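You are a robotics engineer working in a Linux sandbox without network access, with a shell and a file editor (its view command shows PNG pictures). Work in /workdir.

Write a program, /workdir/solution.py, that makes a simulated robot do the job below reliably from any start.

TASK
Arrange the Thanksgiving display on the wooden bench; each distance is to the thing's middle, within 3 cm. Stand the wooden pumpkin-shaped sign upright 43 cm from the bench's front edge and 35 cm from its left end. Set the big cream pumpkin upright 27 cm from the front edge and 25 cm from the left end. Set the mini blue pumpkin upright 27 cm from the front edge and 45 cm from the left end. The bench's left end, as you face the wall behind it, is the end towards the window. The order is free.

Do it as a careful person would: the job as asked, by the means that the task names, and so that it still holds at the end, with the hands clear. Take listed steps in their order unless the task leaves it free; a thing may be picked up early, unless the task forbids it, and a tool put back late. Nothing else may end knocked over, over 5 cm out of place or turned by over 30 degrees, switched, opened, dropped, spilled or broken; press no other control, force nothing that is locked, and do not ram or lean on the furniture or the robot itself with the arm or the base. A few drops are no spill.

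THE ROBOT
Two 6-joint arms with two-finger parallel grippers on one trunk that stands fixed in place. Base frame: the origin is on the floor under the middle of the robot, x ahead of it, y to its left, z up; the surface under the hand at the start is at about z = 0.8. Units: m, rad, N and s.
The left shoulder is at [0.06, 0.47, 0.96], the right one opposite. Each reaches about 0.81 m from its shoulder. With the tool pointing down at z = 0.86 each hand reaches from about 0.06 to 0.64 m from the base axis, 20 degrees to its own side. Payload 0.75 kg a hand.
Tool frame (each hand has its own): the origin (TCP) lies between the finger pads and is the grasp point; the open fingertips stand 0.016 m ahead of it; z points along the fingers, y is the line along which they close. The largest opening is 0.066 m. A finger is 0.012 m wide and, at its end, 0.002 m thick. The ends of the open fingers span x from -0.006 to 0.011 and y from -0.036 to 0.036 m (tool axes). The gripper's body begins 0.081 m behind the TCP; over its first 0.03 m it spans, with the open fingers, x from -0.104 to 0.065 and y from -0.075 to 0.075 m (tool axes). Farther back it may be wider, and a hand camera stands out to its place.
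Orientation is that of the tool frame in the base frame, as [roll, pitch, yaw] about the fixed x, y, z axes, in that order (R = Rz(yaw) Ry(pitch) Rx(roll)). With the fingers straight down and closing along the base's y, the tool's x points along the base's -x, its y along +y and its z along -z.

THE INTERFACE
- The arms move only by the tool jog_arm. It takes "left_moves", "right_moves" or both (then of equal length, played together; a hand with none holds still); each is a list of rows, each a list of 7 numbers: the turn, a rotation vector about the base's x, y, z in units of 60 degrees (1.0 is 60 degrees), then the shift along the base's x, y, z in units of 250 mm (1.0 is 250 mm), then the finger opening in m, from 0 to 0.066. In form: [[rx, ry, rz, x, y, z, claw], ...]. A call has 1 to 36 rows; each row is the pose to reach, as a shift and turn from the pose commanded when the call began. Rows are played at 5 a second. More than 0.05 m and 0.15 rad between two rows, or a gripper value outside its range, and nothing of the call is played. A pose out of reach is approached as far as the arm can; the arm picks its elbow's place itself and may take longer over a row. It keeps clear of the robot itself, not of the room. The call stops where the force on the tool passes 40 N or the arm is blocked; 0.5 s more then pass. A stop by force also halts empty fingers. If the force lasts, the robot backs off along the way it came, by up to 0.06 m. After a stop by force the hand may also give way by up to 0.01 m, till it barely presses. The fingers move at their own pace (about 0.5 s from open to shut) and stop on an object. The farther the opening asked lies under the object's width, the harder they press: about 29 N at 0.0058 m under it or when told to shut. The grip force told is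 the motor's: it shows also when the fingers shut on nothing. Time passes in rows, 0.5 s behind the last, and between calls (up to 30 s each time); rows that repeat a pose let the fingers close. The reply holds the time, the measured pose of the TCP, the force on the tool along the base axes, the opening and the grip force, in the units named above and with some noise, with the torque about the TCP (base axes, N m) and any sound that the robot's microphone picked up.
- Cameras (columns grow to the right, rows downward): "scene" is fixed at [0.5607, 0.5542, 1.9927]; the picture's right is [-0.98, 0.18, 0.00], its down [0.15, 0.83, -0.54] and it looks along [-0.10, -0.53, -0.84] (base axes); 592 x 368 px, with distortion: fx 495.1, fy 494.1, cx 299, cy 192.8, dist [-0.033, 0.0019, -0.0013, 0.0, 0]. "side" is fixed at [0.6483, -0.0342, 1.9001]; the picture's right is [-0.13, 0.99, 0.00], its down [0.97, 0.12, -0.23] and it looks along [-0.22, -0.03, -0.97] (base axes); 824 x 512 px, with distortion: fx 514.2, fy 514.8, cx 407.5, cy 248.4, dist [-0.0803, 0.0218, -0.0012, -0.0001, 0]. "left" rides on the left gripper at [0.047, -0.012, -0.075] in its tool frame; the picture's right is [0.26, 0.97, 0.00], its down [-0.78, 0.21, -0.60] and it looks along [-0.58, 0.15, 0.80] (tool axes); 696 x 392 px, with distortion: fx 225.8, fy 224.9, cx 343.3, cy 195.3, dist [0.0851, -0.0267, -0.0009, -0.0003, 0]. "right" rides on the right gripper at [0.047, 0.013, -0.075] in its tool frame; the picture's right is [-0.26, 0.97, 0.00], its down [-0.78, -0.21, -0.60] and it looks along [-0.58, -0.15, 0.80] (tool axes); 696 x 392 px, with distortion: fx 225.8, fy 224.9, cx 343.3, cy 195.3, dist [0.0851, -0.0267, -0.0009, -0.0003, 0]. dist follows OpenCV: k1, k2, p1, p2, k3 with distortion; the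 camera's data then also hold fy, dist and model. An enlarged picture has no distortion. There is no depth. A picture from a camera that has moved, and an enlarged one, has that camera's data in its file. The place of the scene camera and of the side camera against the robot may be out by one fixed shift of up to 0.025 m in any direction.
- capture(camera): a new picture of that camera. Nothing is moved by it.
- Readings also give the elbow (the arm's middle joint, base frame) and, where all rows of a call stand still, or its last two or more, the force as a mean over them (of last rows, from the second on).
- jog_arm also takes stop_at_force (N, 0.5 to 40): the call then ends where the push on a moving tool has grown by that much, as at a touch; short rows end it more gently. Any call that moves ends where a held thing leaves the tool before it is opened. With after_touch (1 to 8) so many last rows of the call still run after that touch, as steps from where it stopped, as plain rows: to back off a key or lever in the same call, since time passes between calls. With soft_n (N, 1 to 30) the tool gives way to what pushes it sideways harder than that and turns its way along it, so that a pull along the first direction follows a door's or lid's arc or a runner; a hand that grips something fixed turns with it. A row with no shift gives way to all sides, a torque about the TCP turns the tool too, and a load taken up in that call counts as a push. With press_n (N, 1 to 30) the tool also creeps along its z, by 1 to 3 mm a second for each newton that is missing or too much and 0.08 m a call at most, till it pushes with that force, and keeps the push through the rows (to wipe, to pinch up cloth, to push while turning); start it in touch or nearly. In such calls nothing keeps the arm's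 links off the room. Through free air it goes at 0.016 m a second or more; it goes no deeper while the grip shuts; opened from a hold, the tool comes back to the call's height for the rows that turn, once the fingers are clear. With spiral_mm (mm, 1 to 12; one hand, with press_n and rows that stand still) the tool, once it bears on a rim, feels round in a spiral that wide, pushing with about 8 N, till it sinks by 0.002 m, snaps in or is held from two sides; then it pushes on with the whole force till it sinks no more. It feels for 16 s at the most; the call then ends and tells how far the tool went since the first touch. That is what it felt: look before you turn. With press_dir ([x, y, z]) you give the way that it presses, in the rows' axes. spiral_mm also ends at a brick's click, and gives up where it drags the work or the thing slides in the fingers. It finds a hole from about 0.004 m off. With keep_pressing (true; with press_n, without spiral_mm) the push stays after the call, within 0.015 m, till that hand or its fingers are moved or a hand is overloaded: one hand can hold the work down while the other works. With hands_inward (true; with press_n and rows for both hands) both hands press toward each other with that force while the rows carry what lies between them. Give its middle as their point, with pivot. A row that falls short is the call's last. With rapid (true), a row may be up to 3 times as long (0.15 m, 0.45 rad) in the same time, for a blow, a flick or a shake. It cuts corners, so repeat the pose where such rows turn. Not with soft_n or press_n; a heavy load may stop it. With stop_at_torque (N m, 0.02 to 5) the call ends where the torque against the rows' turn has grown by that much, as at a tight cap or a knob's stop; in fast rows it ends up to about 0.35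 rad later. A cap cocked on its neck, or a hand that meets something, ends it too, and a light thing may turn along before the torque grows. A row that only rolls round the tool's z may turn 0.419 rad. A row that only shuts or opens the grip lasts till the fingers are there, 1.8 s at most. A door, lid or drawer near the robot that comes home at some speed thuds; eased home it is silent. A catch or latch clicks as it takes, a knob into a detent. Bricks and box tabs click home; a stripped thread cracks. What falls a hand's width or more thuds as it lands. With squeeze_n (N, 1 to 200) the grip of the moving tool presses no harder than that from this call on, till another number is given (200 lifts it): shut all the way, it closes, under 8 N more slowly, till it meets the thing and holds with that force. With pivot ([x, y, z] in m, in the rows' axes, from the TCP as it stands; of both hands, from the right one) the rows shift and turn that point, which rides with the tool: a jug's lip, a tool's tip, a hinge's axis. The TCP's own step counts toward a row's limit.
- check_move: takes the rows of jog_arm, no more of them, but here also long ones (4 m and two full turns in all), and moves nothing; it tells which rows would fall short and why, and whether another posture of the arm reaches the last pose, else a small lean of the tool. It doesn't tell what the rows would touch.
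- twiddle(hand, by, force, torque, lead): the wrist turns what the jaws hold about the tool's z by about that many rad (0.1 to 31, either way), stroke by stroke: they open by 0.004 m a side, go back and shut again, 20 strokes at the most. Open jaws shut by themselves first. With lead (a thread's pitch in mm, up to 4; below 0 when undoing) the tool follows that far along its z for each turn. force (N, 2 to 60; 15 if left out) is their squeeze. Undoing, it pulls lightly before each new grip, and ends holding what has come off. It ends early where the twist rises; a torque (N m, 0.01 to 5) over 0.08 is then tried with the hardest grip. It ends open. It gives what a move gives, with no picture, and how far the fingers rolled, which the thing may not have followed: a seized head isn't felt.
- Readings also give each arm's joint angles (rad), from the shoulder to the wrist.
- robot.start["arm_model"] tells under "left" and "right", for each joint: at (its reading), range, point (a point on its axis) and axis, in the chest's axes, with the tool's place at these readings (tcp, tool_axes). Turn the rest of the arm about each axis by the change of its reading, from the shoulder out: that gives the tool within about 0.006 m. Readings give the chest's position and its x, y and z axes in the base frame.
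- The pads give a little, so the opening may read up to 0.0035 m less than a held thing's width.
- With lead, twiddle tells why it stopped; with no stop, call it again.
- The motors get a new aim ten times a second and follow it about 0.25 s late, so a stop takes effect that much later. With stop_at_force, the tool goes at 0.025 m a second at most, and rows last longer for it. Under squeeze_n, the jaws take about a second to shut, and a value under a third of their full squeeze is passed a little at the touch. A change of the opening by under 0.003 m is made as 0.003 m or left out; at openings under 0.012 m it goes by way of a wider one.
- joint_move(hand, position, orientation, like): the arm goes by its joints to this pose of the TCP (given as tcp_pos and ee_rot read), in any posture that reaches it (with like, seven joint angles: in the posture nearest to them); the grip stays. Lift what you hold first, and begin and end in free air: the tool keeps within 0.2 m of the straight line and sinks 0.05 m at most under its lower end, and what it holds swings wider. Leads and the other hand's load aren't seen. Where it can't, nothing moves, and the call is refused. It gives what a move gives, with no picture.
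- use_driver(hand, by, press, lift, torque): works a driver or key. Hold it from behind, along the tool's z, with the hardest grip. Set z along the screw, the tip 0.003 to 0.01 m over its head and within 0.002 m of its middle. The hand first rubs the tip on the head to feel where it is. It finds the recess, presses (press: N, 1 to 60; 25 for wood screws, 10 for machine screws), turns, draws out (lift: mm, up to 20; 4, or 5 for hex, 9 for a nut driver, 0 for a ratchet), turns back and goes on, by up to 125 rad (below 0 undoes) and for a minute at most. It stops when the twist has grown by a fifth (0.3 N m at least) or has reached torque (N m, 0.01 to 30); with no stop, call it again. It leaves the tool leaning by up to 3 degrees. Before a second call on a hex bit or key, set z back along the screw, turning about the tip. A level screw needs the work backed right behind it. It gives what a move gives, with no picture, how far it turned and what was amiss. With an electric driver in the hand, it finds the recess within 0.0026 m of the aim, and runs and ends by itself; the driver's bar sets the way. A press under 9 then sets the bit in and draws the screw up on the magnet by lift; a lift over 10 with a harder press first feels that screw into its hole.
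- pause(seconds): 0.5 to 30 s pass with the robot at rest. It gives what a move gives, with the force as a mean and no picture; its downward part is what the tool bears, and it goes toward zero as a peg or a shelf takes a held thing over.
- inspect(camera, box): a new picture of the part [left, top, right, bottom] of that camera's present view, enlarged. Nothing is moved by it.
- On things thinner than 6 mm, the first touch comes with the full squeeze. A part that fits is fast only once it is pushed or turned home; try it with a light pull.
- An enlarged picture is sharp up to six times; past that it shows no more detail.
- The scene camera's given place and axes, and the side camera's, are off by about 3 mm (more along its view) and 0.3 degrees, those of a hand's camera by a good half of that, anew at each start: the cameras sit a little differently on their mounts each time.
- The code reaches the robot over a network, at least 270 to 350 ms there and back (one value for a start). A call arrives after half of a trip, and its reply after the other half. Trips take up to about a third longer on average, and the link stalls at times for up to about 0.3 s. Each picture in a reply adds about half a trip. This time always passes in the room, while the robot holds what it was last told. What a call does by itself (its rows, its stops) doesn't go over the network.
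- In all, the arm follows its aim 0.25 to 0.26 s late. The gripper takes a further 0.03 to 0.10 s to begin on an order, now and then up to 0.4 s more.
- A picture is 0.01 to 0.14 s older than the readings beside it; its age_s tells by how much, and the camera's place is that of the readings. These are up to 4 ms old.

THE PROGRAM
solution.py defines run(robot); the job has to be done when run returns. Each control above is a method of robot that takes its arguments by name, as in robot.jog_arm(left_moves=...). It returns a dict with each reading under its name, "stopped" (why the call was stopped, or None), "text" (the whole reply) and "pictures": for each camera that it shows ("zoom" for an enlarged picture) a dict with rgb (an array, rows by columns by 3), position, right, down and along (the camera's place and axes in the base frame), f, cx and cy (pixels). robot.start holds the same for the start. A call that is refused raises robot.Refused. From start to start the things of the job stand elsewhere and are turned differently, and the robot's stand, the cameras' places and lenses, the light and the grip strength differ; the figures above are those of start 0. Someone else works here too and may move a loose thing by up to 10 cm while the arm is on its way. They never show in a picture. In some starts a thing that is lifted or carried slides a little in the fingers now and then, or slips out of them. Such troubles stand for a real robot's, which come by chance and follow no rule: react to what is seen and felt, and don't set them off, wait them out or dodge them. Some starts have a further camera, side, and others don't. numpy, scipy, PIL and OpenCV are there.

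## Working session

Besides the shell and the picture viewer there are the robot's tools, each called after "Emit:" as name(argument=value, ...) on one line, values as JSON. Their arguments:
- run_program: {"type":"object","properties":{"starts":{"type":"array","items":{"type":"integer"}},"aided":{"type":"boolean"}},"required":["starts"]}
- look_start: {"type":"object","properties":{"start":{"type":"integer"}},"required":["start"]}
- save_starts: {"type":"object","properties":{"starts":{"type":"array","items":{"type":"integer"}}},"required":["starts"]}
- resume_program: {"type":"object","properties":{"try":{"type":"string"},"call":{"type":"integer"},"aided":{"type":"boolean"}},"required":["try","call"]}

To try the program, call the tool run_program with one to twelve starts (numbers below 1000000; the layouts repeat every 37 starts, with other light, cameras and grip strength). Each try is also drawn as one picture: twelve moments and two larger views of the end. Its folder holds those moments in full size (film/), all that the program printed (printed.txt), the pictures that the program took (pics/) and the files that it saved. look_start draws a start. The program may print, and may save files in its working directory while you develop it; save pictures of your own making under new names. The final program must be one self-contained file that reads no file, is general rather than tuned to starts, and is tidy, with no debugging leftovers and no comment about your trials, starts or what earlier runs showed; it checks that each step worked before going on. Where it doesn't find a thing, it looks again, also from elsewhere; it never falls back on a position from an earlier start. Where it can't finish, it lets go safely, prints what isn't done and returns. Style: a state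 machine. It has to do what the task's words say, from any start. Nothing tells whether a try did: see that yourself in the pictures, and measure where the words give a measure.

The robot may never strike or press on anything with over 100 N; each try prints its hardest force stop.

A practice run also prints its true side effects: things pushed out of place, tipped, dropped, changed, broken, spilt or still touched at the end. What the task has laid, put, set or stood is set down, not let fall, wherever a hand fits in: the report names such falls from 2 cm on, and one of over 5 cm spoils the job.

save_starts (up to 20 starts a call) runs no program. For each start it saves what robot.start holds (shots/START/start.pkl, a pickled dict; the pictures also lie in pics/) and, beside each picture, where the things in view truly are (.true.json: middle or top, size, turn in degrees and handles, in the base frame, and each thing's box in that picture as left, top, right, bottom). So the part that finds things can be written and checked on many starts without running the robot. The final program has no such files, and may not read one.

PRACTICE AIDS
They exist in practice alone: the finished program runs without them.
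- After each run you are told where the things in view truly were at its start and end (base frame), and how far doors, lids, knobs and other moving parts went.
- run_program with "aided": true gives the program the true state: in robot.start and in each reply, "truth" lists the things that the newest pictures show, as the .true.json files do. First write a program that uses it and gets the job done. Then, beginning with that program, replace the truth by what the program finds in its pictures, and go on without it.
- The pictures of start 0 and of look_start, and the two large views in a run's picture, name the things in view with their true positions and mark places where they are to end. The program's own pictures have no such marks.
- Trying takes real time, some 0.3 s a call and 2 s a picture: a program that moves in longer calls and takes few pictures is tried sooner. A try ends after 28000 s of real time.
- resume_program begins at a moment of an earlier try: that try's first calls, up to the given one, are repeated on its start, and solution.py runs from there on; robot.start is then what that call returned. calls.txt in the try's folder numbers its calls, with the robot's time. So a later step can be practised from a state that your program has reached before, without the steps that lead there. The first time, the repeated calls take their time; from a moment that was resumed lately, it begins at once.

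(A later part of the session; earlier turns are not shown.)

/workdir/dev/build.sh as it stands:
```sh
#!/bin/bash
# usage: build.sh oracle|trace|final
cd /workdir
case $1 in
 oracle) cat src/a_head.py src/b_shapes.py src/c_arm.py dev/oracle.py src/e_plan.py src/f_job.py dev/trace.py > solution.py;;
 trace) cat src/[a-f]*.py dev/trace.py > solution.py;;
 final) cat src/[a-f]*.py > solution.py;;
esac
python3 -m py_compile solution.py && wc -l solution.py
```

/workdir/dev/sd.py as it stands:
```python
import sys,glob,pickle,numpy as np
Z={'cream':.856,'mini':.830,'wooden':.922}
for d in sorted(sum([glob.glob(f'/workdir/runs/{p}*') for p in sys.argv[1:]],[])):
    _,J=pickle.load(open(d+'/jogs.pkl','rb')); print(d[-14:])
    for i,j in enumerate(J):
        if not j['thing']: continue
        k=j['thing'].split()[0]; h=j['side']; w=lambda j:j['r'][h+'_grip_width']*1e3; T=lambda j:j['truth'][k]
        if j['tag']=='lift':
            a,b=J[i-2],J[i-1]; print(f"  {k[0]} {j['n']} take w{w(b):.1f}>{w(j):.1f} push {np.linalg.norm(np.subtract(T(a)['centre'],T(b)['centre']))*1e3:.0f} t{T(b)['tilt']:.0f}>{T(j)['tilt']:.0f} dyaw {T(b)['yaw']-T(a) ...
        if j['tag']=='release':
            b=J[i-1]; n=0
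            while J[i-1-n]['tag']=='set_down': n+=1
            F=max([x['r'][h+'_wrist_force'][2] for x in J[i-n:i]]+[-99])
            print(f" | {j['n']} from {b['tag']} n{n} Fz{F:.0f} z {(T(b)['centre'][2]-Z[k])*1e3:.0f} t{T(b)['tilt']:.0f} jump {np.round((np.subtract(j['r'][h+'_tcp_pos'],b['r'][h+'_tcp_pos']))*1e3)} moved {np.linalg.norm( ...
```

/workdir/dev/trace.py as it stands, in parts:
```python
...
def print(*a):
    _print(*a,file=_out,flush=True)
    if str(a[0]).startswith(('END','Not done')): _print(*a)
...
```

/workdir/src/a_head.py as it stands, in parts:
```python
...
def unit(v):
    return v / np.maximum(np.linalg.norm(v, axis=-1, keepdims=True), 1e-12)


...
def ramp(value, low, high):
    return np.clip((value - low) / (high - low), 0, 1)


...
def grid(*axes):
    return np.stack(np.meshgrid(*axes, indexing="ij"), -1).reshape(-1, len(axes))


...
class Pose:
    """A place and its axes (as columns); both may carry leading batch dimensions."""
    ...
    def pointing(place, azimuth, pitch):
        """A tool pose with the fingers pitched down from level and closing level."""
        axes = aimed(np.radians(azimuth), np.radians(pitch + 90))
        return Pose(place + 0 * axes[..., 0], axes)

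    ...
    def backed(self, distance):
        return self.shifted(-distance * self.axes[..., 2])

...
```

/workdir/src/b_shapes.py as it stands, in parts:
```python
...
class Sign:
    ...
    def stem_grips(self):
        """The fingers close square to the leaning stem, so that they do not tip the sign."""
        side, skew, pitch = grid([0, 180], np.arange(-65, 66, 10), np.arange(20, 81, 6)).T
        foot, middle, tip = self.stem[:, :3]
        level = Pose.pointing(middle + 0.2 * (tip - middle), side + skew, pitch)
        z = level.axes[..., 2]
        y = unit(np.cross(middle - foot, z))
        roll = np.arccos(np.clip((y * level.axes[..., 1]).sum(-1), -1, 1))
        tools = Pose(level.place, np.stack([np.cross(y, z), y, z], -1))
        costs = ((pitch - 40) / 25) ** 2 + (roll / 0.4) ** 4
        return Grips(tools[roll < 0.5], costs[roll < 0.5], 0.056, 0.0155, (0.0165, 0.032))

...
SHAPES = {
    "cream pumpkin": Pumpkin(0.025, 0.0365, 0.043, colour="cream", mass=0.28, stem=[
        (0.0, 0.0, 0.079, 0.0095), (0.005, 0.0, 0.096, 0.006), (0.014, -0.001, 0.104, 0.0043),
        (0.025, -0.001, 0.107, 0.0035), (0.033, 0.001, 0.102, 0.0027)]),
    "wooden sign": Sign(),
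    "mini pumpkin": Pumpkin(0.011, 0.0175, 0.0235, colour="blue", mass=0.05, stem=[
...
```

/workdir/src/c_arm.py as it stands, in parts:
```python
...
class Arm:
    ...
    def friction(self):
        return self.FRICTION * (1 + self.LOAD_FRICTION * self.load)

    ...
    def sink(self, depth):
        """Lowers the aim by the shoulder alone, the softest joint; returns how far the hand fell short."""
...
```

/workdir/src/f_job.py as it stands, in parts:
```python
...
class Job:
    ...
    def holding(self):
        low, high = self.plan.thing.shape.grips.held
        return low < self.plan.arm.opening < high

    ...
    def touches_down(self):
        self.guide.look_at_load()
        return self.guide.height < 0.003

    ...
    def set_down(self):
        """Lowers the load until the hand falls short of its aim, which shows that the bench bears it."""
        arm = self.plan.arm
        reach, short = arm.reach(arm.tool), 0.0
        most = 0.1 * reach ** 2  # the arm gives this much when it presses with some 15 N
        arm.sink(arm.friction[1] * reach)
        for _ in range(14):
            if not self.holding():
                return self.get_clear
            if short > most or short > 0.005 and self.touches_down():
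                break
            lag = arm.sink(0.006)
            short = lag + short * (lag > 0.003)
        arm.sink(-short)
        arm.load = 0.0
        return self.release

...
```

```bash
cd /workdir; python3 - <<'EOF'
p='src/b_shapes.py'; s=open(p).read()
old=s[s.index('        """The fingers close square to the leaning stem'):s.index('        costs = ((pitch - 40) / 25)')]
new='''        """The fingertips close on the stem's bend, square to its lean so that they do not tip the sign."""
        side, skew, pitch = grid([0, 180], np.arange(-65, 66, 10), np.arange(20, 81, 6)).T
        level = Pose.pointing(self.stem[1, :3] + [-0.0025, 0.0, 0.005], side + skew, pitch)
        level = level.backed(0.0045 * ramp(np.abs(skew), 5, 40)[:, None])  # or a finger meets the thin end first
        z = level.axes[..., 2]
        y = unit(np.cross(self.stem[1, :3] - self.stem[0, :3], z))
        roll = np.arccos(np.clip((y * level.axes[..., 1]).sum(-1), -1, 1))
        tools = Pose(level.place, np.stack([np.cross(y, z), y, z], -1))
'''
s=s.replace(old,new); open(p,'w').write(s)
p='src/f_job.py'; s=open(p).read()
old=s[s.index('        most = 0.1 * reach ** 2'):s.index('            lag = arm.sink(0.006)')]
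new='''        borne = 0.005 + arm.LOAD_SAG * arm.load * reach ** 2
        most = 0.1 * reach ** 2  # the arm gives this much when it presses with some 15 N
        arm.sink(arm.friction[1] * reach)
        for _ in range(16):
            if not self.holding():
                return self.get_clear
            if short > most or short > borne and self.touches_down():
                break
'''
s=s.replace(old,new); open(p,'w').write(s)
EOF
sed -n '/def set_down/,/return self.release/p' src/f_job.py; sed -i 's/^LIMIT=0/LIMIT=4/' dev/trace.py; dev/build.sh trace; cd dev; python3 -c "
from lib import *
g=SHAPES['wooden sign'].grips; k=(SHAPES['wooden sign'].stem[1,:3]-g.tools.place)[:,None]@g.tools.axes
z=g.tools.axes[:,:,2]
for a,b in zip(z,k[:,0]):
    r,p=np.degrees(np.arctan2(a[1],a[0])),np.degrees(np.arcsin(-a[2]))
    if -70<r<50 and round(p) in(20,38): print(round(r),round(p),b*1e3)
"
```

```text
    def set_down(self):
        """Lowers the load until the hand falls short of its aim, which shows that the bench bears it."""
        arm = self.plan.arm
        reach, short = arm.reach(arm.tool), 0.0
        borne = 0.005 + arm.LOAD_SAG * arm.load * reach ** 2
        most = 0.1 * reach ** 2  # the arm gives this much when it presses with some 15 N
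        arm.sink(arm.friction[1] * reach)
        for _ in range(16):
            if not self.holding():
                return self.get_clear
            if short > most or short > borne and self.touches_down():
                break
            lag = arm.sink(0.006)
            short = lag + short * (lag > 0.003)
        arm.sink(-short)
        arm.load = 0.0
        return self.release
1631 solution.py
-65 20 [4.9 0.2 7.2]
-55 20 [4.7 0.2 7.6]
-45 20 [4.5 0.2 7.9]
-45 38 [3.3 0.2 9. ]
-35 20 [4.2 0.2 7.5]
-35 38 [3.  0.2 8.5]
-25 20 [4.1 0.1 6.4]
-25 38 [2.8 0.2 7.4]
-15 20 [3.9 0.1 5.3]
-15 38 [2.5 0.1 6.3]
-5 20 [3.9 0.  4.1]
-5 38 [2.4 0.  5. ]
5 20 [ 3.9 -0.   4.1]
5 38 [ 2.4 -0.   5. ]
15 20 [ 3.9 -0.1  5.3]
15 38 [ 2.5 -0.1  6.3]
25 20 [ 4.1 -0.1  6.4]
25 38 [ 2.8 -0.2  7.4]
35 20 [ 4.2 -0.2  7.5]
35 38 [ 3.  -0.2  8.5]
45 20 [ 4.5 -0.2  7.9]
45 38 [ 3.3 -0.2  9. ]
```

Emit:
run_program(starts=[8012,8027,3128,3120,35,18,3126,3114,3129,3133], aided=true)

```text
start 8012: the program ran to its end; ended at 564 s after 380 calls; force stops 0; side effects: none; picture: runs/050_start8012/film.png
truly, at the start (base frame, m): wooden pumpkin sign middle [0.576, -0.188, 0.922], turned 0.0 degrees; decorating bench middle [0.666, -0.64, 0.4], turned 0.0 degrees; cream pumpkin middle [0.298, -0.004, 0.856], turned 93.0 degrees; mini pumpkin middle [0.293, -0.19, 0.83], turned 65.0 degrees; tall foam gourd middle [0.35, -1.0, 0.869], turned 0.0 degrees; left bench drawer middle [0.407, -0.027, 0.669], slid to 0.0 (shut 0.0, open 0.36); tall foam gourd middle [0.35, -1.151, 0.869], turned 0.0 degrees
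truly, at the end (base frame, m): wooden pumpkin sign middle [0.582, -0.005, 0.922], turned 31.0 degrees; decorating bench middle [0.666, -0.64, 0.4], turned 0.0 degrees; cream pumpkin middle [0.469, 0.126, 0.856], turned 89.0 degrees; mini pumpkin middle [0.293, -0.19, 0.83], turned 65.0 degrees
truly, parts that move: left bench drawer slides from 0 (shut) to 360 (open) mm: 0 at the start, 0 to 0 on the way, 0 at the end
END cream [-1  6] t0 wooden [-48 -25] t1 mini [-177 -110] t0 tries [1, 4, 0]

start 8027: the program ran to its end; ended at 533 s after 326 calls; force stops 0; side effects: none; picture: runs/050_start8027/film.png
truly, at the start (base frame, m): wooden pumpkin sign middle [0.66, -0.085, 0.922], turned 0.0 degrees; decorating bench middle [0.666, -0.64, 0.4], turned 0.0 degrees; cream pumpkin middle [0.346, 0.117, 0.856], turned -68.0 degrees; mini pumpkin middle [0.367, -0.076, 0.83], turned -23.0 degrees; left bench drawer middle [0.407, -0.027, 0.669], slid to 0.0 (shut 0.0, open 0.36)
truly, at the end (base frame, m): wooden pumpkin sign middle [0.63, 0.019, 0.922], turned 14.0 degrees; decorating bench middle [0.666, -0.64, 0.4], turned 0.0 degrees; cream pumpkin middle [0.466, 0.121, 0.856], turned 5.0 degrees; mini pumpkin middle [0.367, -0.076, 0.83], turned -23.0 degrees
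truly, parts that move: left bench drawer slides from 0 (shut) to 360 (open) mm: 0 at the start, 0 to 0 on the way, 0 at the end
END cream [-4  1] t0 wooden [ 0 -1] t1 mini [-103    4] t0 tries [4, 2, 0]

start 3128: the program ran to its end; ended at 364 s after 258 calls; force stops 3, the hardest at 40 N; side effects: none; picture: runs/050_start3128/film.png
truly, at the start (base frame, m): wooden pumpkin sign middle [0.576, -0.188, 0.922], turned 0.0 degrees; decorating bench middle [0.666, -0.64, 0.4], turned 0.0 degrees; cream pumpkin middle [0.298, -0.004, 0.856], turned 93.0 degrees; mini pumpkin middle [0.293, -0.19, 0.83], turned 65.0 degrees; tall foam gourd middle [0.35, -1.0, 0.869], turned 0.0 degrees; left bench drawer middle [0.407, -0.027, 0.669], slid to 0.0 (shut 0.0, open 0.36); tall foam gourd middle [0.35, -1.151, 0.869], turned 0.0 degrees; fabric maple leaf middle [0.515, -1.063, 0.8], its own corners [[0.556, -1.049, 0.8], [0.478, -1.039, 0.8], [0.469, -1.083, 0.8], [0.554, -1.094, 0.8]], 100% lying open
truly, at the end (base frame, m): wooden pumpkin sign middle [0.63, 0.02, 0.922], turned 13.0 degrees; decorating bench middle [0.666, -0.64, 0.4], turned 0.0 degrees; cream pumpkin middle [0.466, 0.122, 0.856], turned 90.0 degrees; mini pumpkin middle [0.293, -0.19, 0.83], turned 65.0 degrees
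truly, parts that move: left bench drawer slides from 0 (shut) to 360 (open) mm: 0 at the start, 0 to 0 on the way, 0 at the end
END cream [-4  2] t0 wooden [0 0] t1 mini [-177 -110] t0 tries [1, 2, 0]

start 3120: the program ran to its end; ended at 438 s after 279 calls; force stops 0; side effects: none; picture: runs/050_start3120/film.png
truly, at the start (base frame, m): wooden pumpkin sign middle [0.644, -0.207, 0.922], turned 0.0 degrees; decorating bench middle [0.666, -0.64, 0.4], turned 0.0 degrees; cream pumpkin middle [0.309, -0.005, 0.856], turned -51.0 degrees; mini pumpkin middle [0.315, -0.17, 0.83], turned -82.0 degrees; tall foam gourd middle [0.35, -1.0, 0.869], turned 0.0 degrees; tall foam gourd middle [0.35, -1.151, 0.869], turned 0.0 degrees; fabric maple leaf middle [0.515, -1.063, 0.8], its own corners [[0.556, -1.049, 0.8], [0.478, -1.039, 0.8], [0.469, -1.083, 0.8], [0.554, -1.094, 0.8]], 100% lying open
truly, at the end (base frame, m): wooden pumpkin sign middle [0.628, 0.019, 0.922], turned 15.0 degrees; decorating bench middle [0.666, -0.64, 0.4], turned 0.0 degrees; cream pumpkin middle [0.464, 0.124, 0.856], turned -3.0 degrees; mini pumpkin middle [0.315, -0.17, 0.83], turned -82.0 degrees
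truly, parts that move: lantern door turns from 0 (shut) to 120 (open) degrees: 0 at the start, 0 to 0 on the way, 0 at the end
END cream [-6  4] t0 wooden [-2 -1] t1 mini [-155  -90] t0 tries [2, 2, 0]

start 35: the program ran to its end; ended at 440 s after 335 calls; force stops 18, the hardest at 40 N; side effects: none; picture: runs/050_start35/film.png
truly, at the start (base frame, m): wooden pumpkin sign middle [0.66, -0.085, 0.922], turned 0.0 degrees; decorating bench middle [0.666, -0.64, 0.4], turned 0.0 degrees; cream pumpkin middle [0.346, 0.117, 0.856], turned -68.0 degrees; mini pumpkin middle [0.367, -0.076, 0.83], turned -23.0 degrees
truly, at the end (base frame, m): wooden pumpkin sign middle [0.629, 0.019, 0.922], turned 11.0 degrees; decorating bench middle [0.666, -0.64, 0.4], turned 0.0 degrees; cream pumpkin middle [0.469, 0.125, 0.856], turned -87.0 degrees; mini pumpkin middle [0.367, -0.076, 0.83], turned -23.0 degrees
END cream [-1  5] t0 wooden [-1 -1] t1 mini [-103    4] t0 tries [1, 2, 0]

start 18: the program ran to its end; ended at 394 s after 240 calls; force stops 0; side effects: none; picture: runs/050_start18/film.png
truly, at the start (base frame, m): wooden pumpkin sign middle [0.66, -0.115, 0.922], turned 0.0 degrees; decorating bench middle [0.666, -0.64, 0.4], turned 0.0 degrees; cream pumpkin middle [0.357, 0.094, 0.856], turned -162.0 degrees; mini pumpkin middle [0.351, -0.12, 0.83], turned 82.0 degrees
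truly, at the end (base frame, m): wooden pumpkin sign middle [0.631, 0.022, 0.922], turned 34.0 degrees; decorating bench middle [0.666, -0.64, 0.4], turned 0.0 degrees; cream pumpkin middle [0.463, 0.123, 0.856], turned -156.0 degrees; mini pumpkin middle [0.351, -0.12, 0.83], turned 82.0 degrees
END cream [-7  3] t0 wooden [1 2] t1 mini [-119  -40] t0 tries [2, 2, 0]

start 3126: the program ran to its end; ended at 346 s after 201 calls; force stops 0; side effects: none; picture: runs/050_start3126/film.png
truly, at the start (base frame, m): wooden pumpkin sign middle [0.66, -0.115, 0.922], turned 0.0 degrees; decorating bench middle [0.666, -0.64, 0.4], turned 0.0 degrees; cream pumpkin middle [0.357, 0.094, 0.856], turned -162.0 degrees; mini pumpkin middle [0.351, -0.12, 0.83], turned 82.0 degrees; tall foam gourd middle [0.35, -1.0, 0.869], turned 0.0 degrees
truly, at the end (base frame, m): wooden pumpkin sign middle [0.614, 0.004, 0.922], turned 5.0 degrees; decorating bench middle [0.666, -0.64, 0.4], turned 0.0 degrees; cream pumpkin middle [0.467, 0.123, 0.856], turned -152.0 degrees; mini pumpkin middle [0.351, -0.12, 0.83], turned 82.0 degrees
truly, parts that move: left bench drawer slides from 0 (shut) to 360 (open) mm: 0 at the start, 0 to 0 on the way, 0 at the end
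END cream [-3  3] t0 wooden [-16 -16] t1 mini [-119  -40] t0 tries [3, 1, 0]

start 3114: the program ran to its end; ended at 390 s after 276 calls; force stops 0; side effects: none; picture: runs/050_start3114/film.png
truly, at the start (base frame, m): wooden pumpkin sign middle [0.614, -0.25, 0.922], turned 0.0 degrees; decorating bench middle [0.666, -0.59, 0.4], turned 0.0 degrees; cream pumpkin middle [0.309, -0.044, 0.856], turned 36.0 degrees; mini pumpkin middle [0.327, -0.228, 0.83], turned 117.0 degrees; tall foam gourd middle [0.35, -0.95, 0.869], turned 0.0 degrees; tall foam gourd middle [0.35, -1.101, 0.869], turned 0.0 degrees; left bench drawer middle [0.407, 0.023, 0.669], slid to 0.0 (shut 0.0, open 0.36); middle bench drawer middle [0.407, -0.59, 0.669], slid to 0.0 (shut 0.0, open 0.36); fabric maple leaf middle [0.515, -1.013, 0.8], its own corners [[0.556, -0.999, 0.8], [0.478, -0.989, 0.8], [0.469, -1.033, 0.8], [0.554, -1.044, 0.8]], 100% lying open
truly, at the end (base frame, m): wooden pumpkin sign middle [0.636, 0.065, 0.922], turned 9.0 degrees; decorating bench middle [0.666, -0.59, 0.4], turned 0.0 degrees; cream pumpkin middle [0.469, 0.168, 0.856], turned 38.0 degrees; mini pumpkin middle [0.327, -0.228, 0.83], turned 117.0 degrees; middle bench drawer middle [0.407, -0.59, 0.669], slid to 0.0 (shut 0.0, open 0.36)
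truly, parts that move: left bench drawer slides from 0 (shut) to 360 (open) mm: 0 at the start, 0 to 0 on the way, 0 at the end; middle bench drawer slides from 0 (shut) to 360 (open) mm: 0 at the start, 0 to 0 on the way, 0 at the end; lantern door turns from 0 (shut) to 120 (open) degrees: 0 at the start, 0 to 0 on the way, 0 at the end
END cream [-1 -2] t0 wooden [ 6 -5] t1 mini [-143 -198] t0 tries [1, 2, 0]

start 3129: the program ran to its end; ended at 425 s after 286 calls; force stops 2, the hardest at 40 N; side effects: none; picture: runs/050_start3129/film.png
truly, at the start (base frame, m): wooden pumpkin sign middle [0.542, -0.26, 0.922], turned 0.0 degrees; decorating bench middle [0.666, -0.64, 0.4], turned 0.0 degrees; cream pumpkin middle [0.328, -0.087, 0.856], turned 59.0 degrees; mini pumpkin middle [0.34, -0.272, 0.83], turned 105.0 degrees; left bench drawer middle [0.407, -0.027, 0.669], slid to 0.0 (shut 0.0, open 0.36)
truly, at the end (base frame, m): wooden pumpkin sign middle [0.628, 0.019, 0.922], turned 15.0 degrees; decorating bench middle [0.666, -0.64, 0.4], turned 0.0 degrees; cream pumpkin middle [0.461, 0.123, 0.856], turned 76.0 degrees; mini pumpkin middle [0.34, -0.272, 0.83], turned 105.0 degrees
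truly, parts that move: left bench drawer slides from 0 (shut) to 360 (open) mm: 0 at the start, 0 to 0 on the way, 0 at the end
END cream [-9  3] t0 wooden [-2 -1] t1 mini [-130 -192] t0 tries [1, 2, 0]

start 3133: the program ran to its end; ended at 222 s after 136 calls; force stops 0; side effects: none; picture: runs/050_start3133/film.png
truly, at the start (base frame, m): wooden pumpkin sign middle [0.637, -0.145, 0.922], turned 0.0 degrees; decorating bench middle [0.666, -0.69, 0.4], turned 0.0 degrees; cream pumpkin middle [0.309, 0.052, 0.856], turned 39.0 degrees; mini pumpkin middle [0.333, -0.106, 0.83], turned -10.0 degrees; left bench drawer middle [0.407, -0.077, 0.669], slid to 0.0 (shut 0.0, open 0.36)
truly, at the end (base frame, m): wooden pumpkin sign middle [0.626, -0.032, 0.922], turned 10.0 degrees; decorating bench middle [0.666, -0.69, 0.4], turned 0.0 degrees; cream pumpkin middle [0.464, 0.076, 0.856], turned 53.0 degrees; mini pumpkin middle [0.333, -0.106, 0.83], turned -10.0 degrees
truly, parts that move: left bench drawer slides from 0 (shut) to 360 (open) mm: 0 at the start, 0 to 0 on the way, 0 at the end
END cream [-6  6] t0 wooden [-4 -2] t1 mini [-137   24] t0 tries [1, 1, 0]
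```

```bash
cd /workdir; cp keep/v3.py solution.py; python3 dev/sd.py 050_; grep -h "PLAN wooden" runs/050_*/log.txt | cut -c18-; awk '/PLAN wooden/{n++} n>=2' runs/050_start8012/log.txt | grep -v "approach\|park\|rise\| pic " | cut -c1-150 | head -150
```

```text
ns/050_start18
  c 51 take w12.2>12.2 push 1 t0>0 dyaw 0 | 76 from set_down n6 Fz6 z 1 t2 jump [-0. -0. -0.] moved 2 t0
  w 99 take w22.1>22.1 push 2 t2>3 dyaw 1 | 166 from set_down n8 Fz6 z 2 t2 jump [-0. -0. -1.] moved 4 t1
  w 190 take w21.8>21.8 push 2 t1>3 dyaw -1 | 234 from set_down n9 Fz8 z 0 t1 jump [1. 1. 2.] moved 1 t1
/050_start3114
  c 37 take w11.5>11.5 push 0 t0>0 dyaw 0 | 71 from set_down n7 Fz10 z 0 t1 jump [ 0.  1. -0.] moved 0 t0
  w 95 take w22.0>21.6 push 2 t0>0 dyaw 0 | 165 from set_down n7 Fz7 z 2 t3 jump [-0. -0. -0.] moved 8 t1
  w 190 take w22.0>22.0 push 1 t1>3 dyaw 0 | 270 from set_down n9 Fz8 z 0 t1 jump [ 1.  3. -0.] moved 1 t1
/050_start3120
  c 57 take w12.2>11.9 push 4 t0>1 dyaw 18 | 95 from set_down n7 Fz10 z 1 t1 jump [-2. -1. -1.] moved 1 t0
  w 119 take w21.9>21.9 push 0 t1>1 dyaw 0 | 189 from set_down n7 Fz6 z 3 t2 jump [0. 0. 0.] moved 6 t1
  w 215 take w20.0>18.6 push 3 t1>6 dyaw -3 | 273 from set_down n7 Fz6 z 0 t1 jump [6. 7. 6.] moved 0 t1
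/050_start3126
  c 37 take w11.8>11.8 push 2 t0>1 dyaw 1 | 47 from get_clear n0 Fz-99 z 0 t0 jump [0. 0. 0.] moved 0 t0
  c 70 take w11.8>11.8 push 2 t0>1 dyaw 0 | 84 from get_clear n0 Fz-99 z 0 t0 jump [-0. -0.  0.] moved 0 t0
  c 107 take w11.8>11.8 push 1 t1>2 dyaw 3 | 124 from set_down n6 Fz9 z 1 t1 jump [-1. -1.  0.] moved 1 t0
  w 147 take w22.1>21.8 push 4 t1>3 dyaw 2 | 196 from set_down n6 Fz6 z 3 t2 jump [ 3. -3.  0.] moved 4 t1
/050_start3128
  c 37 take w11.7>11.7 push 2 t0>1 dyaw 0 | 67 from set_down n7 Fz9 z 0 t0 jump [-0.  1. -0.] moved 0 t0
  w 91 take w21.9>21.9 push 1 t1>0 dyaw 0 | 145 from set_down n7 Fz6 z 4 t3 jump [ 1. -1.  0.] moved 8 t1
  w 169 take w21.9>21.9 push 1 t1>2 dyaw -2 | 252 from set_down n8 Fz8 z 0 t1 jump [ 0.  1. -0.] moved 1 t1
/050_start3129
  c 38 take w8.5>7.6 push 4 t2>8 dyaw 2 | 72 from get_clear n0 Fz-99 z 0 t0 jump [-1. -0. -1.] moved 0 t0
  w 97 take w21.9>21.9 push 1 t1>1 dyaw 0 | 161 from set_down n5 Fz4 z 1 t2 jump [-0. -0. -1.] moved 7 t1
  w 185 take w22.3>22.3 push 1 t2>2 dyaw 1 | 280 from set_down n8 Fz5 z 0 t2 jump [-0.  0. -0.] moved 2 t1
/050_start3133
  c 37 take w9.6>9.2 push 2 t0>4 dyaw 10 | 62 from set_down n6 Fz8 z 3 t6 jump [-0.  0.  0.] moved 2 t0
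  w 88 take w22.6>21.8 push 5 t1>5 dyaw 3 | 131 from set_down n8 Fz7 z 1 t0 jump [ 1. -1.  1.] moved 2 t1
ns/050_start35
  c 37 take w12.2>11.8 push 3 t0>1 dyaw -1 | 63 from set_down n7 Fz8 z 1 t1 jump [-2. -1. -2.] moved 1 t0
  w 87 take w20.6>19.4 push 2 t2>2 dyaw 0 | 221 from get_clear n0 Fz-99 z 0 t1 jump [0. 0. 1.] moved 0 t1
  w 245 take w22.1>21.8 push 4 t1>5 dyaw 0 | 329 from set_down n9 Fz8 z 0 t1 jump [4. 6. 6.] moved 1 t1
/050_start8012
  c 37 take w11.8>11.8 push 4 t0>1 dyaw -1 | 78 from set_down n8 Fz17 z 0 t0 jump [-0.  1. -3.] moved 0 t0
  w 101 take w22.1>22.1 push 1 t1>1 dyaw 0 | 166 from set_down n6 Fz7 z 3 t4 jump [ 1. -2. -0.] moved 10 t1
  w 193 take w21.1>21.1 push 4 t0>2 dyaw -1 | 226 from set_down n6 Fz5 z 3 t3 jump [ 4.  3. -2.] moved 5 t1
  w 251 take w19.2>18.2 push 5 t0>4 dyaw -2 | 302 from set_down n9 Fz6 z 0 t1 jump [11. 10.  8.] moved 1 t1
  w 331 take w21.1>18.9 push 5 t2>6 dyaw -2 | 374 from set_down n9 Fz7 z 0 t2 jump [9. 9. 7.] moved 2 t1
/050_start8027
  c 55 take w7.2>7.2 push 2 t2>3 dyaw 1 | 75 from set_down n6 Fz9 z 1 t2 jump [-0. -0. -0.] moved 2 t0
  c 100 take w11.9>11.9 push 1 t0>1 dyaw 8 | 110 from get_clear n0 Fz-99 z 0 t0 jump [-0.  0. -0.] moved 0 t0
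  c 134 take w11.5>11.5 push 4 t0>0 dyaw 0 | 164 from set_down n7 Fz11 z 0 t0 jump [-0. -0. -0.] moved 0 t0
  w 187 take w22.0>22.0 push 0 t1>2 dyaw 1 | 250 from set_down n8 Fz9 z 0 t0 jump [ 0. -0. -0.] moved 1 t1
  w 273 take w21.2>20.9 push 1 t0>0 dyaw 0 | 320 from set_down n8 Fz5 z 0 t1 jump [-1. -1.  1.] moved 0 t1
right final=False pitch 20 az 52>82 rel 52 D 0.544 to [0.56 0.  ] yaw 30
left final=True pitch 20 az -34>-29 rel -63 D 0.551 to [0.626 0.03 ] yaw 34
right final=False pitch 38 az 8>8 rel 8 D 0.488 to [ 0.395 -0.05 ] yaw 0
left final=True pitch 26 az -31>-21 rel -32 D 0.540 to [0.63  0.083] yaw 11
right final=False pitch 38 az 23>38 rel 23 D 0.527 to [0.505 0.   ] yaw 15
left final=True pitch 20 az -26>-26 rel -41 D 0.558 to [0.632 0.026] yaw 15
right final=True pitch 20 az 52>62 rel 52 D 0.575 to [0.625 0.021] yaw 9
right final=False pitch 38 az 23>38 rel 23 D 0.479 to [ 0.45 -0.05] yaw 16
left final=True pitch 20 az -26>-26 rel -41 D 0.551 to [0.628 0.033] yaw 15
right final=False pitch 38 az 8>8 rel 8 D 0.441 to [ 0.395 -0.1  ] yaw 0
left final=True pitch 20 az -41>-26 rel -41 D 0.548 to [0.62 0.03] yaw 15
right final=True pitch 20 az 52>62 rel 52 D 0.552 to [ 0.624 -0.018] yaw 10
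right final=False pitch 26 az 32>7 rel 32 D 0.564 to [0.505 0.   ] yaw -25
left final=True pitch 26 az -73>-33 rel -44 D 0.559 to [0.631 0.035] yaw 11
right final=False pitch 38 az 24>39 rel 23 D 0.478 to [ 0.395 -0.05 ] yaw 16
left final=True pitch 20 az -24>-29 rel -41 D 0.554 to [0.634 0.028] yaw 12
left final=True pitch 20 az -36>-31 rel -52 D 0.553 to [0.632 0.028] yaw 22
left final=True pitch 20 az -41>-31 rel -63 D 0.554 to [0.63  0.027] yaw 32
right final=False pitch 26 az 44>74 rel 44 D 0.568 to [0.56 0.05] yaw 30
left final=True pitch 20 az -12>-27 rel -41 D 0.551 to [0.631 0.034] yaw 14
PLAN wooden sign left final=True pitch 20 az -24>-29 rel -41 D 0.554 to [0.634 0.028] yaw 12
     ahead True 0.48 E [ 21  22 -10] [-1.3  4.2  3.9] est-true [ 6 -3  0] yaw 1 z 0/0 tilt 0/1 off [-12.8 -24.7  74.7]
183 278s align L [ 0.319 -0.068  1.05 ] w55.7 F2 Fz-2   
     ahead True 0.55 E [ 24  21 -10] [-1.7  4.8  4.3] est-true [ 6 -3  0] yaw 0 z 0/0 tilt 0/1 off [ 2.2  0.7 48.2]
185 281s align L [ 0.34  -0.073  1.041] w55.7 F7 Fz-3   
     ahead True 0.65 E [ 26  20 -10] [-2.5  4.3  4.8] est-true [ 5 -3  0] yaw 0 z 0/0 tilt 0/1 off [-0.6 -0.8 22.6]
187 284s align L [ 0.361 -0.083  1.034] w55.7 F3 Fz0   
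     ahead True 0.68 E [ 27  20 -11] [-2.5  3.6  5. ] est-true [ 5 -3  0] yaw 0 z 0/0 tilt 0/1 off [-1.1  0.7 -3. ]
189 287s take L [ 0.359 -0.081  1.031] w55.7 F5 Fz-4   
190 289s take L [ 0.36  -0.084  1.04 ] w55.7 F15 Fz1   
191 291s take L [ 0.358 -0.08   1.033] w55.7 F7 Fz-4   
192 294s take L [ 0.357 -0.081  1.034] w21.1 F5 Fz-0    [wooden [ 0.39  -0.068  0.922] y15 t0]
193 296s lift L [ 0.356 -0.078  1.047] w21.1 F15 Fz-10    [wooden [ 0.387 -0.068  0.935] y15 t2]
     load 0.54 0.51 E [ 25  19 -12] [-2.4  3.2  4.6] est-true [ 6 -1 -2] yaw 0 z 12/14 tilt 0/2 grip [-10   0 223] slid 4 
197 300s carry L [ 0.377 -0.088  1.048] w21.1 F8 Fz-7    [wooden [ 0.407 -0.078  0.936] y15 t2]
     load 0.55 0.52 E [ 24  20 -13] [-2.3  3.1  4.5] est-true [ 7  0 -2] yaw 1 z 12/14 tilt 0/2 grip [-10   0 223] slid 4 
201 304s carry L [ 0.398 -0.083  1.052] w21.1 F8 Fz-7    [wooden [ 0.427 -0.073  0.939] y15 t2]
     load 0.54 0.50 E [ 24  20 -14] [-2.2  3.4  4.2] est-true [ 7  0 -3] yaw 1 z 15/18 tilt 1/2 grip [ -9   0 223] slid 4 
205 308s carry L [ 0.415 -0.081  1.052] w21.1 F12 Fz-4    [wooden [ 0.446 -0.071  0.94 ] y15 t2]
     load 0.52 0.50 E [ 25  20 -14] [-2.1  3.4  4.1] est-true [ 8  0 -2] yaw 0 z 16/18 tilt 0/2 grip [ -9   0 223] slid 4 
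209 312s carry L [ 0.437 -0.076  1.05 ] w18.6 F15 Fz-4    [wooden [ 0.458 -0.068  0.935] y15 t7]
     find 0.54 E [ 26  19 -14] [-2.   3.3  4.5] est-true [ 6  0 -3] yaw -0 z 10/13 tilt 5/7 lean [-4.3 -2.1] grip [ -6  -6 226]
213 318s level L [ 0.42  -0.087  1.044] w18.6 F18 Fz-9    [wooden [ 0.446 -0.074  0.929] y16 t4]
     find 0.60 E [ 26  19 -13] [-2.2  3.   4.8] est-true [ 6 -1 -3] yaw 0 z 4/7 tilt 2/4 lean [-2.2  0.1] grip [ -8  -6 226]
217 321s set_down L [ 0.42  -0.088  1.044] w18.6 F10 Fz-3   
218 323s set_down L [ 0.42  -0.088  1.042] w18.6 F5 Fz2    [wooden [ 0.446 -0.075  0.927] y16 t4]
219 324s set_down L [ 0.419 -0.089  1.042] w18.6 F7 Fz5   
220 326s set_down L [ 0.418 -0.09   1.041] w18.6 F17 Fz2    [wooden [ 0.444 -0.076  0.926] y16 t3]
221 327s set_down L [ 0.417 -0.092  1.04 ] w18.6 F20 Fz3   
     load 0.55 0.60 E [ 27  18 -14] [-2.1  2.9  5.1] est-true [ 7 -1 -3] yaw -0 z 0/3 tilt 2/3 grip [ -7  -6 226] slid 1 
225 330s set_down L [ 0.417 -0.092  1.04 ] w18.6 F13 Fz2   
226 334s release L [ 0.421 -0.089  1.039] w56.0 F6 Fz0    [wooden [ 0.44  -0.08   0.922] y16 t1]
227 338s withdraw L [ 0.341 -0.057  1.074] w56.0 F4 Fz-3   
     look False c  [ 7 -3  0] yaw 1 | w  [ 7 -1  0] yaw 0 | m  [ 7 -3  0] yaw -95
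     study wooden sign 0.30 est-true [ 5 -5  0] yaw 1 z 0/0 tilt 0/1
PLAN wooden sign left final=True pitch 20 az -36>-31 rel -52 D 0.553 to [0.632 0.028] yaw 22
     ahead True 0.46 E [26 27 -5] [-1.3  4.6  2.8] est-true [ 7 -1  0] yaw 0 z 0/0 tilt 0/1 off [-13.4 -27.9  78.2]
244 374s align L [ 0.368 -0.071  1.046] w56.0 F11 Fz1   
     ahead True 0.57 E [28 24 -7] [-2.   4.9  3.9] est-true [ 7 -1  0] yaw 0 z 0/0 tilt 0/1 off [ 0.9  0.6 46.1]
246 377s align L [ 0.385 -0.078  1.037] w56.0 F5 Fz-1   
     ahead True 0.65 E [29 23 -7] [-2.3  4.7  4.4] est-true [ 7 -1  0] yaw 0 z 0/0 tilt 0/1 off [-2.5  0.9 24.7]
248 380s align L [ 0.406 -0.092  1.033] w56.0 F1 Fz-0   
     ahead True 0.68 E [30 22 -8] [-2.8  4.2  4.8] est-true [ 7 -1  0] yaw 0 z 0/0 tilt 0/1 off [ 1.5  0.6 -2.5]
250 384s take L [ 0.406 -0.093  1.034] w19.2 F7 Fz-1    [wooden [ 0.438 -0.075  0.923] y14 t0]
251 387s lift L [ 0.407 -0.093  1.041] w18.2 F20 Fz-6    [wooden [ 0.434 -0.08   0.928] y13 t4]
     load 0.52 0.53 E [26 23 -9] [-3.   3.8  3.4] est-true [ 7 -1 -2] yaw 1 z 4/6 tilt 3/4 grip [ -9  -2 227] slid 4 
255 391s carry L [ 0.405 -0.099  1.054] w18.2 F7 Fz-4    [wooden [ 0.43  -0.084  0.939] y17 t4]
     load 0.53 0.52 E [ 23  20 -10] [-2.7  4.8  4.2] est-true [ 7  0 -2] yaw 0 z 15/17 tilt 2/4 grip [-11  -4 229] slid 7 
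259 395s carry L [ 0.408 -0.1    1.05 ] w18.2 F12 Fz-6    [wooden [ 0.436 -0.083  0.935] y17 t4]
     load 0.52 0.56 E [ 24  22 -11] [-1.9  4.8  3.7] est-true [ 6 -1 -2] yaw 1 z 12/13 tilt 2/4 grip [-11  -3 227] slid 5 
263 399s carry L [ 0.425 -0.092  1.053] w18.2 F9 Fz-8    [wooden [ 0.453 -0.075  0.938] y19 t4]
     load 0.33 0.49 E [ 25  22 -12] [-2.9  9.1  5.8] est-true [ 7 -1 -2] yaw -0 z 15/17 tilt 1/4 grip [ -9  -3 226] slid 4 
267 402s carry L [ 0.44  -0.085  1.049] w18.2 F18 Fz-6    [wooden [ 0.468 -0.068  0.935] y19 t4]
     load 0.39 0.49 E [ 26  23 -12] [-3.7 11.4  6.3] est-true [ 7 -1 -3] yaw -0 z 10/13 tilt 2/4 grip [-10  -3 227] slid 4 
271 406s carry L [ 0.452 -0.079  1.055] w18.2 F10 Fz-8    [wooden [ 0.484 -0.061  0.941] y20 t3]
     load 0.35 0.50 E [ 27  25 -12] [-4.3 12.   6.4] est-true [ 7 -1 -2] yaw -0 z 17/19 tilt 1/3 grip [-10  -3 226] slid 4 
275 410s carry L [ 0.467 -0.07   1.052] w18.2 F10 Fz-6    [wooden [ 0.499 -0.051  0.94 ] y19 t2]
     load 0.35 0.51 E [ 30  24 -11] [-2.9  9.1  6.3] est-true [ 8  1 -6] yaw 0 z 12/18 tilt 1/2 grip [-10  -6 230] slid 8 
279 414s carry L [ 0.483 -0.066  1.058] w18.2 F10 Fz-4    [wooden [ 0.517 -0.046  0.945] y19 t2]
     load 0.38 0.51 E [ 27  25 -11] [-4.7 11.9  6.6] est-true [ 8 -1 -2] yaw 1 z 21/23 tilt 1/2 grip [-10  -2 227] slid 4 
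283 418s carry L [ 0.502 -0.051  1.05 ] w18.2 F7 Fz-6    [wooden [ 0.535 -0.031  0.937] y20 t2]
     load 0.45 0.48 E [ 30  26 -10] [-4.2  9.8  6.5] est-true [ 9  2 -9] yaw 1 z 6/15 tilt 1/2 grip [-11  -6 234] slid 12 INSECURE
     find 0.51 E [29 25 -9] [-4.   9.5  6.5] est-true [10  1 -9] yaw 1 z 6/15 tilt 1/2 lean [-1.2 -0.2] grip [-12  -6 234]
290 423s set_down L [ 0.501 -0.053  1.05 ] w18.2 F5 Fz-0    [wooden [ 0.534 -0.033  0.938] y20 t2]
291 425s set_down L [ 0.502 -0.052  1.048] w18.2 F4 Fz1    [wooden [ 0.535 -0.032  0.936] y20 t2]
292 426s set_down L [ 0.502 -0.052  1.039] w18.2 F8 Fz-1    [wooden [ 0.534 -0.031  0.927] y20 t2]
293 428s set_down L [ 0.503 -0.053  1.037] w18.2 F3 Fz2    [wooden [ 0.535 -0.031  0.925] y20 t2]
294 429s set_down L [ 0.503 -0.053  1.036] w18.2 F7 Fz4   
295 431s set_down L [ 0.501 -0.055  1.035] w18.2 F18 Fz4    [wooden [ 0.534 -0.032  0.923] y20 t1]
296 432s set_down L [ 0.5   -0.056  1.035] w18.2 F14 Fz6   
297 433s set_down L [ 0.498 -0.059  1.033] w18.2 F15 Fz6    [wooden [ 0.532 -0.035  0.922] y20 t1]
     load 0.47 0.56 E [ 29  23 -10] [-3.3  5.8  5.9] est-true [ 8  1 -7] yaw 0 z -7/0 tilt 2/1 grip [-12  -6 230] slid 4 
301 436s set_down L [ 0.498 -0.059  1.033] w17.9 F6 Fz-0   
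302 440s release L [ 0.509 -0.049  1.041] w55.4 F7 Fz3   
303 444s withdraw L [ 0.425 -0.014  1.06 ] w56.0 F11 Fz-1   
     look False c  [ 7 -4  0] yaw 1 | w  [ 6 -2  0] yaw 1 | m  [ 7 -3  0] yaw -95
     study wooden sign 0.29 est-true [ 5 -4  0] yaw 1 z 0/0 tilt 0/1
PLAN wooden sign left final=True pitch 20 az -41>-31 rel -63 D 0.554 to [0.63  0.027] yaw 32
     ahead True 0.45 E [24 29  0] [-2.2  4.9  2.2] est-true [ 5 -2  0] yaw 1 z 0/0 tilt 0/1 off [-13.1 -34.1  86.7]
320 480s align L [ 0.46  -0.029  1.041] w56.0 F4 Fz1   
     ahead True 0.53 E [25 26 -3] [-2.8  4.9  3.4] est-true [ 5 -2  0] yaw 1 z 0/0 tilt 0/1 off [ 2.   4.  46.6]
322 483s align L [ 0.479 -0.035  1.034] w56.0 F4 Fz-2   
     ahead True 0.60 E [26 25 -4] [-3.2  4.5  4.3] est-true [ 5 -2  0] yaw 1 z 0/0 tilt 0/1 off [-2.   1.4 24.3]
324 486s align L [ 0.5   -0.05   1.031] w56.0 F4 Fz-0   
325 488s align L [ 0.499 -0.047  1.026] w55.7 F7 Fz-2   
326 490s align L [ 0.499 -0.047  1.027] w56.0 F3 Fz-3   
     ahead True 0.64 E [28 23 -5] [-3.3  4.1  4.8] est-true [ 5 -2  0] yaw 1 z 0/0 tilt 0/1 off [-1.7  0.2 -3.1]
328 493s take L [ 0.497 -0.048  1.027] w56.0 F5 Fz-2   
329 495s take L [ 0.496 -0.047  1.03 ] w56.0 F11 Fz-3   
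330 499s take L [ 0.497 -0.046  1.032] w21.1 F4 Fz1    [wooden [ 0.533 -0.03   0.924] y19 t2]
331 501s lift L [ 0.497 -0.043  1.042] w18.9 F16 Fz-6    [wooden [ 0.524 -0.033  0.933] y17 t6]
     load 0.45 0.46 E [26 25 -5] [-4.2  4.6  2.2] est-true [ 6 -2 -1] yaw -0 z 9/10 tilt 5/6 grip [-11   3 227] slid 3 
335 506s carry L [ 0.492 -0.055  1.05 ] w18.9 F15 Fz-4    [wooden [ 0.524 -0.04   0.938] y22 t4]
     load 0.42 0.47 E [24 24 -7] [-3.9  4.6  2.8] est-true [ 6 -2  0] yaw -0 z 16/16 tilt 2/4 grip [-12   2 227] slid 4 
339 510s carry L [ 0.496 -0.053  1.046] w18.9 F18 Fz-6    [wooden [ 0.53  -0.035  0.935] y22 t2]
     load 0.40 0.48 E [24 26 -8] [-3.7  5.3  3. ] est-true [ 7 -1 -3] yaw 1 z 10/13 tilt 0/2 grip [-12   3 228] slid 5 
343 514s carry L [ 0.511 -0.046  1.052] w18.9 F9 Fz-5    [wooden [ 0.543 -0.028  0.939] y26 t3]
     load 0.39 0.47 E [23 26 -9] [-3.9  5.6  3.4] est-true [ 8 -1 -3] yaw 1 z 15/18 tilt 1/3 grip [-12   2 227] slid 5 
347 517s carry L [ 0.527 -0.041  1.051] w18.9 F6 Fz-6    [wooden [ 0.561 -0.021  0.939] y27 t2]
     load 0.42 0.45 E [23 26 -9] [-3.5  6.1  3.1] est-true [ 8  0 -4] yaw 0 z 13/17 tilt 1/2 grip [-14   2 228] slid 6 
351 521s carry L [ 0.541 -0.033  1.052] w18.9 F7 Fz-6    [wooden [ 0.574 -0.014  0.939] y28 t2]
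     load 0.43 0.41 E [ 24  25 -10] [-3.6  6.4  3.6] est-true [ 7  0 -3] yaw 1 z 14/17 tilt 1/2 grip [-14   1 228] slid 6 
355 525s carry L [ 0.552 -0.027  1.051] w18.9 F7 Fz-5    [wooden [ 0.586 -0.006  0.939] y30 t2]
     load 0.40 0.42 E [ 20  28 -10] [-4.2  7.6  3.7] est-true [ 9  1 -7] yaw 0 z 10/17 tilt 0/2 grip [-17   3 231] slid 10 INSECURE
     find 0.47 E [21 27 -9] [-3.7  7.1  4. ] est-true [ 8  0 -5] yaw 0 z 12/17 tilt 1/2 lean [-1.  -0.3] grip [-17   1 229]
362 530s set_down L [ 0.552 -0.026  1.05 ] w18.9 F6 Fz-2   
363 532s set_down L [ 0.552 -0.027  1.045] w18.9 F12 Fz-2    [wooden [ 0.586 -0.005  0.932] y30 t2]
364 533s set_down L [ 0.553 -0.027  1.04 ] w18.9 F7 Fz-0    [wooden [ 0.585 -0.005  0.928] y30 t2]
365 534s set_down L [ 0.552 -0.027  1.036] w18.9 F12 Fz-1    [wooden [ 0.585 -0.004  0.924] y30 t2]
366 536s set_down L [ 0.551 -0.029  1.035] w18.9 F10 Fz1   
367 537s set_down L [ 0.55  -0.03   1.034] w18.9 F8 Fz2    [wooden [ 0.584 -0.006  0.923] y30 t2]
368 539s set_down L [ 0.548 -0.033  1.033] w18.6 F22 Fz3   
369 540s set_down L [ 0.548 -0.034  1.033] w18.6 F8 Fz7    [wooden [ 0.583 -0.007  0.921] y30 t2]
     load 0.53 0.43 E [ 22  24 -10] [-2.3  6.5  4.2] est-true [ 7 -1 -4] yaw -0 z -4/-1 tilt 2/2 grip [-16   0 228] slid 2 
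373 543s set_down L [ 0.549 -0.033  1.033] w18.6 F7 Fz-2   
374 548s release L [ 0.558 -0.025  1.041] w55.7 F3 Fz2   
375 552s withdraw L [0.472 0.005 1.065] w56.3 F4 Fz-1    [wooden [ 0.582 -0.005  0.922] y31 t1]
     look False c  [ 8 -4  0] yaw 1 | w  [ 5 -2  0] yaw 1 | m  [ 7 -3  0] yaw -95
END cream [-1  6] t0 wooden [-48 -25] t1 mini [-177 -110] t0 tries [1, 4, 0]
```

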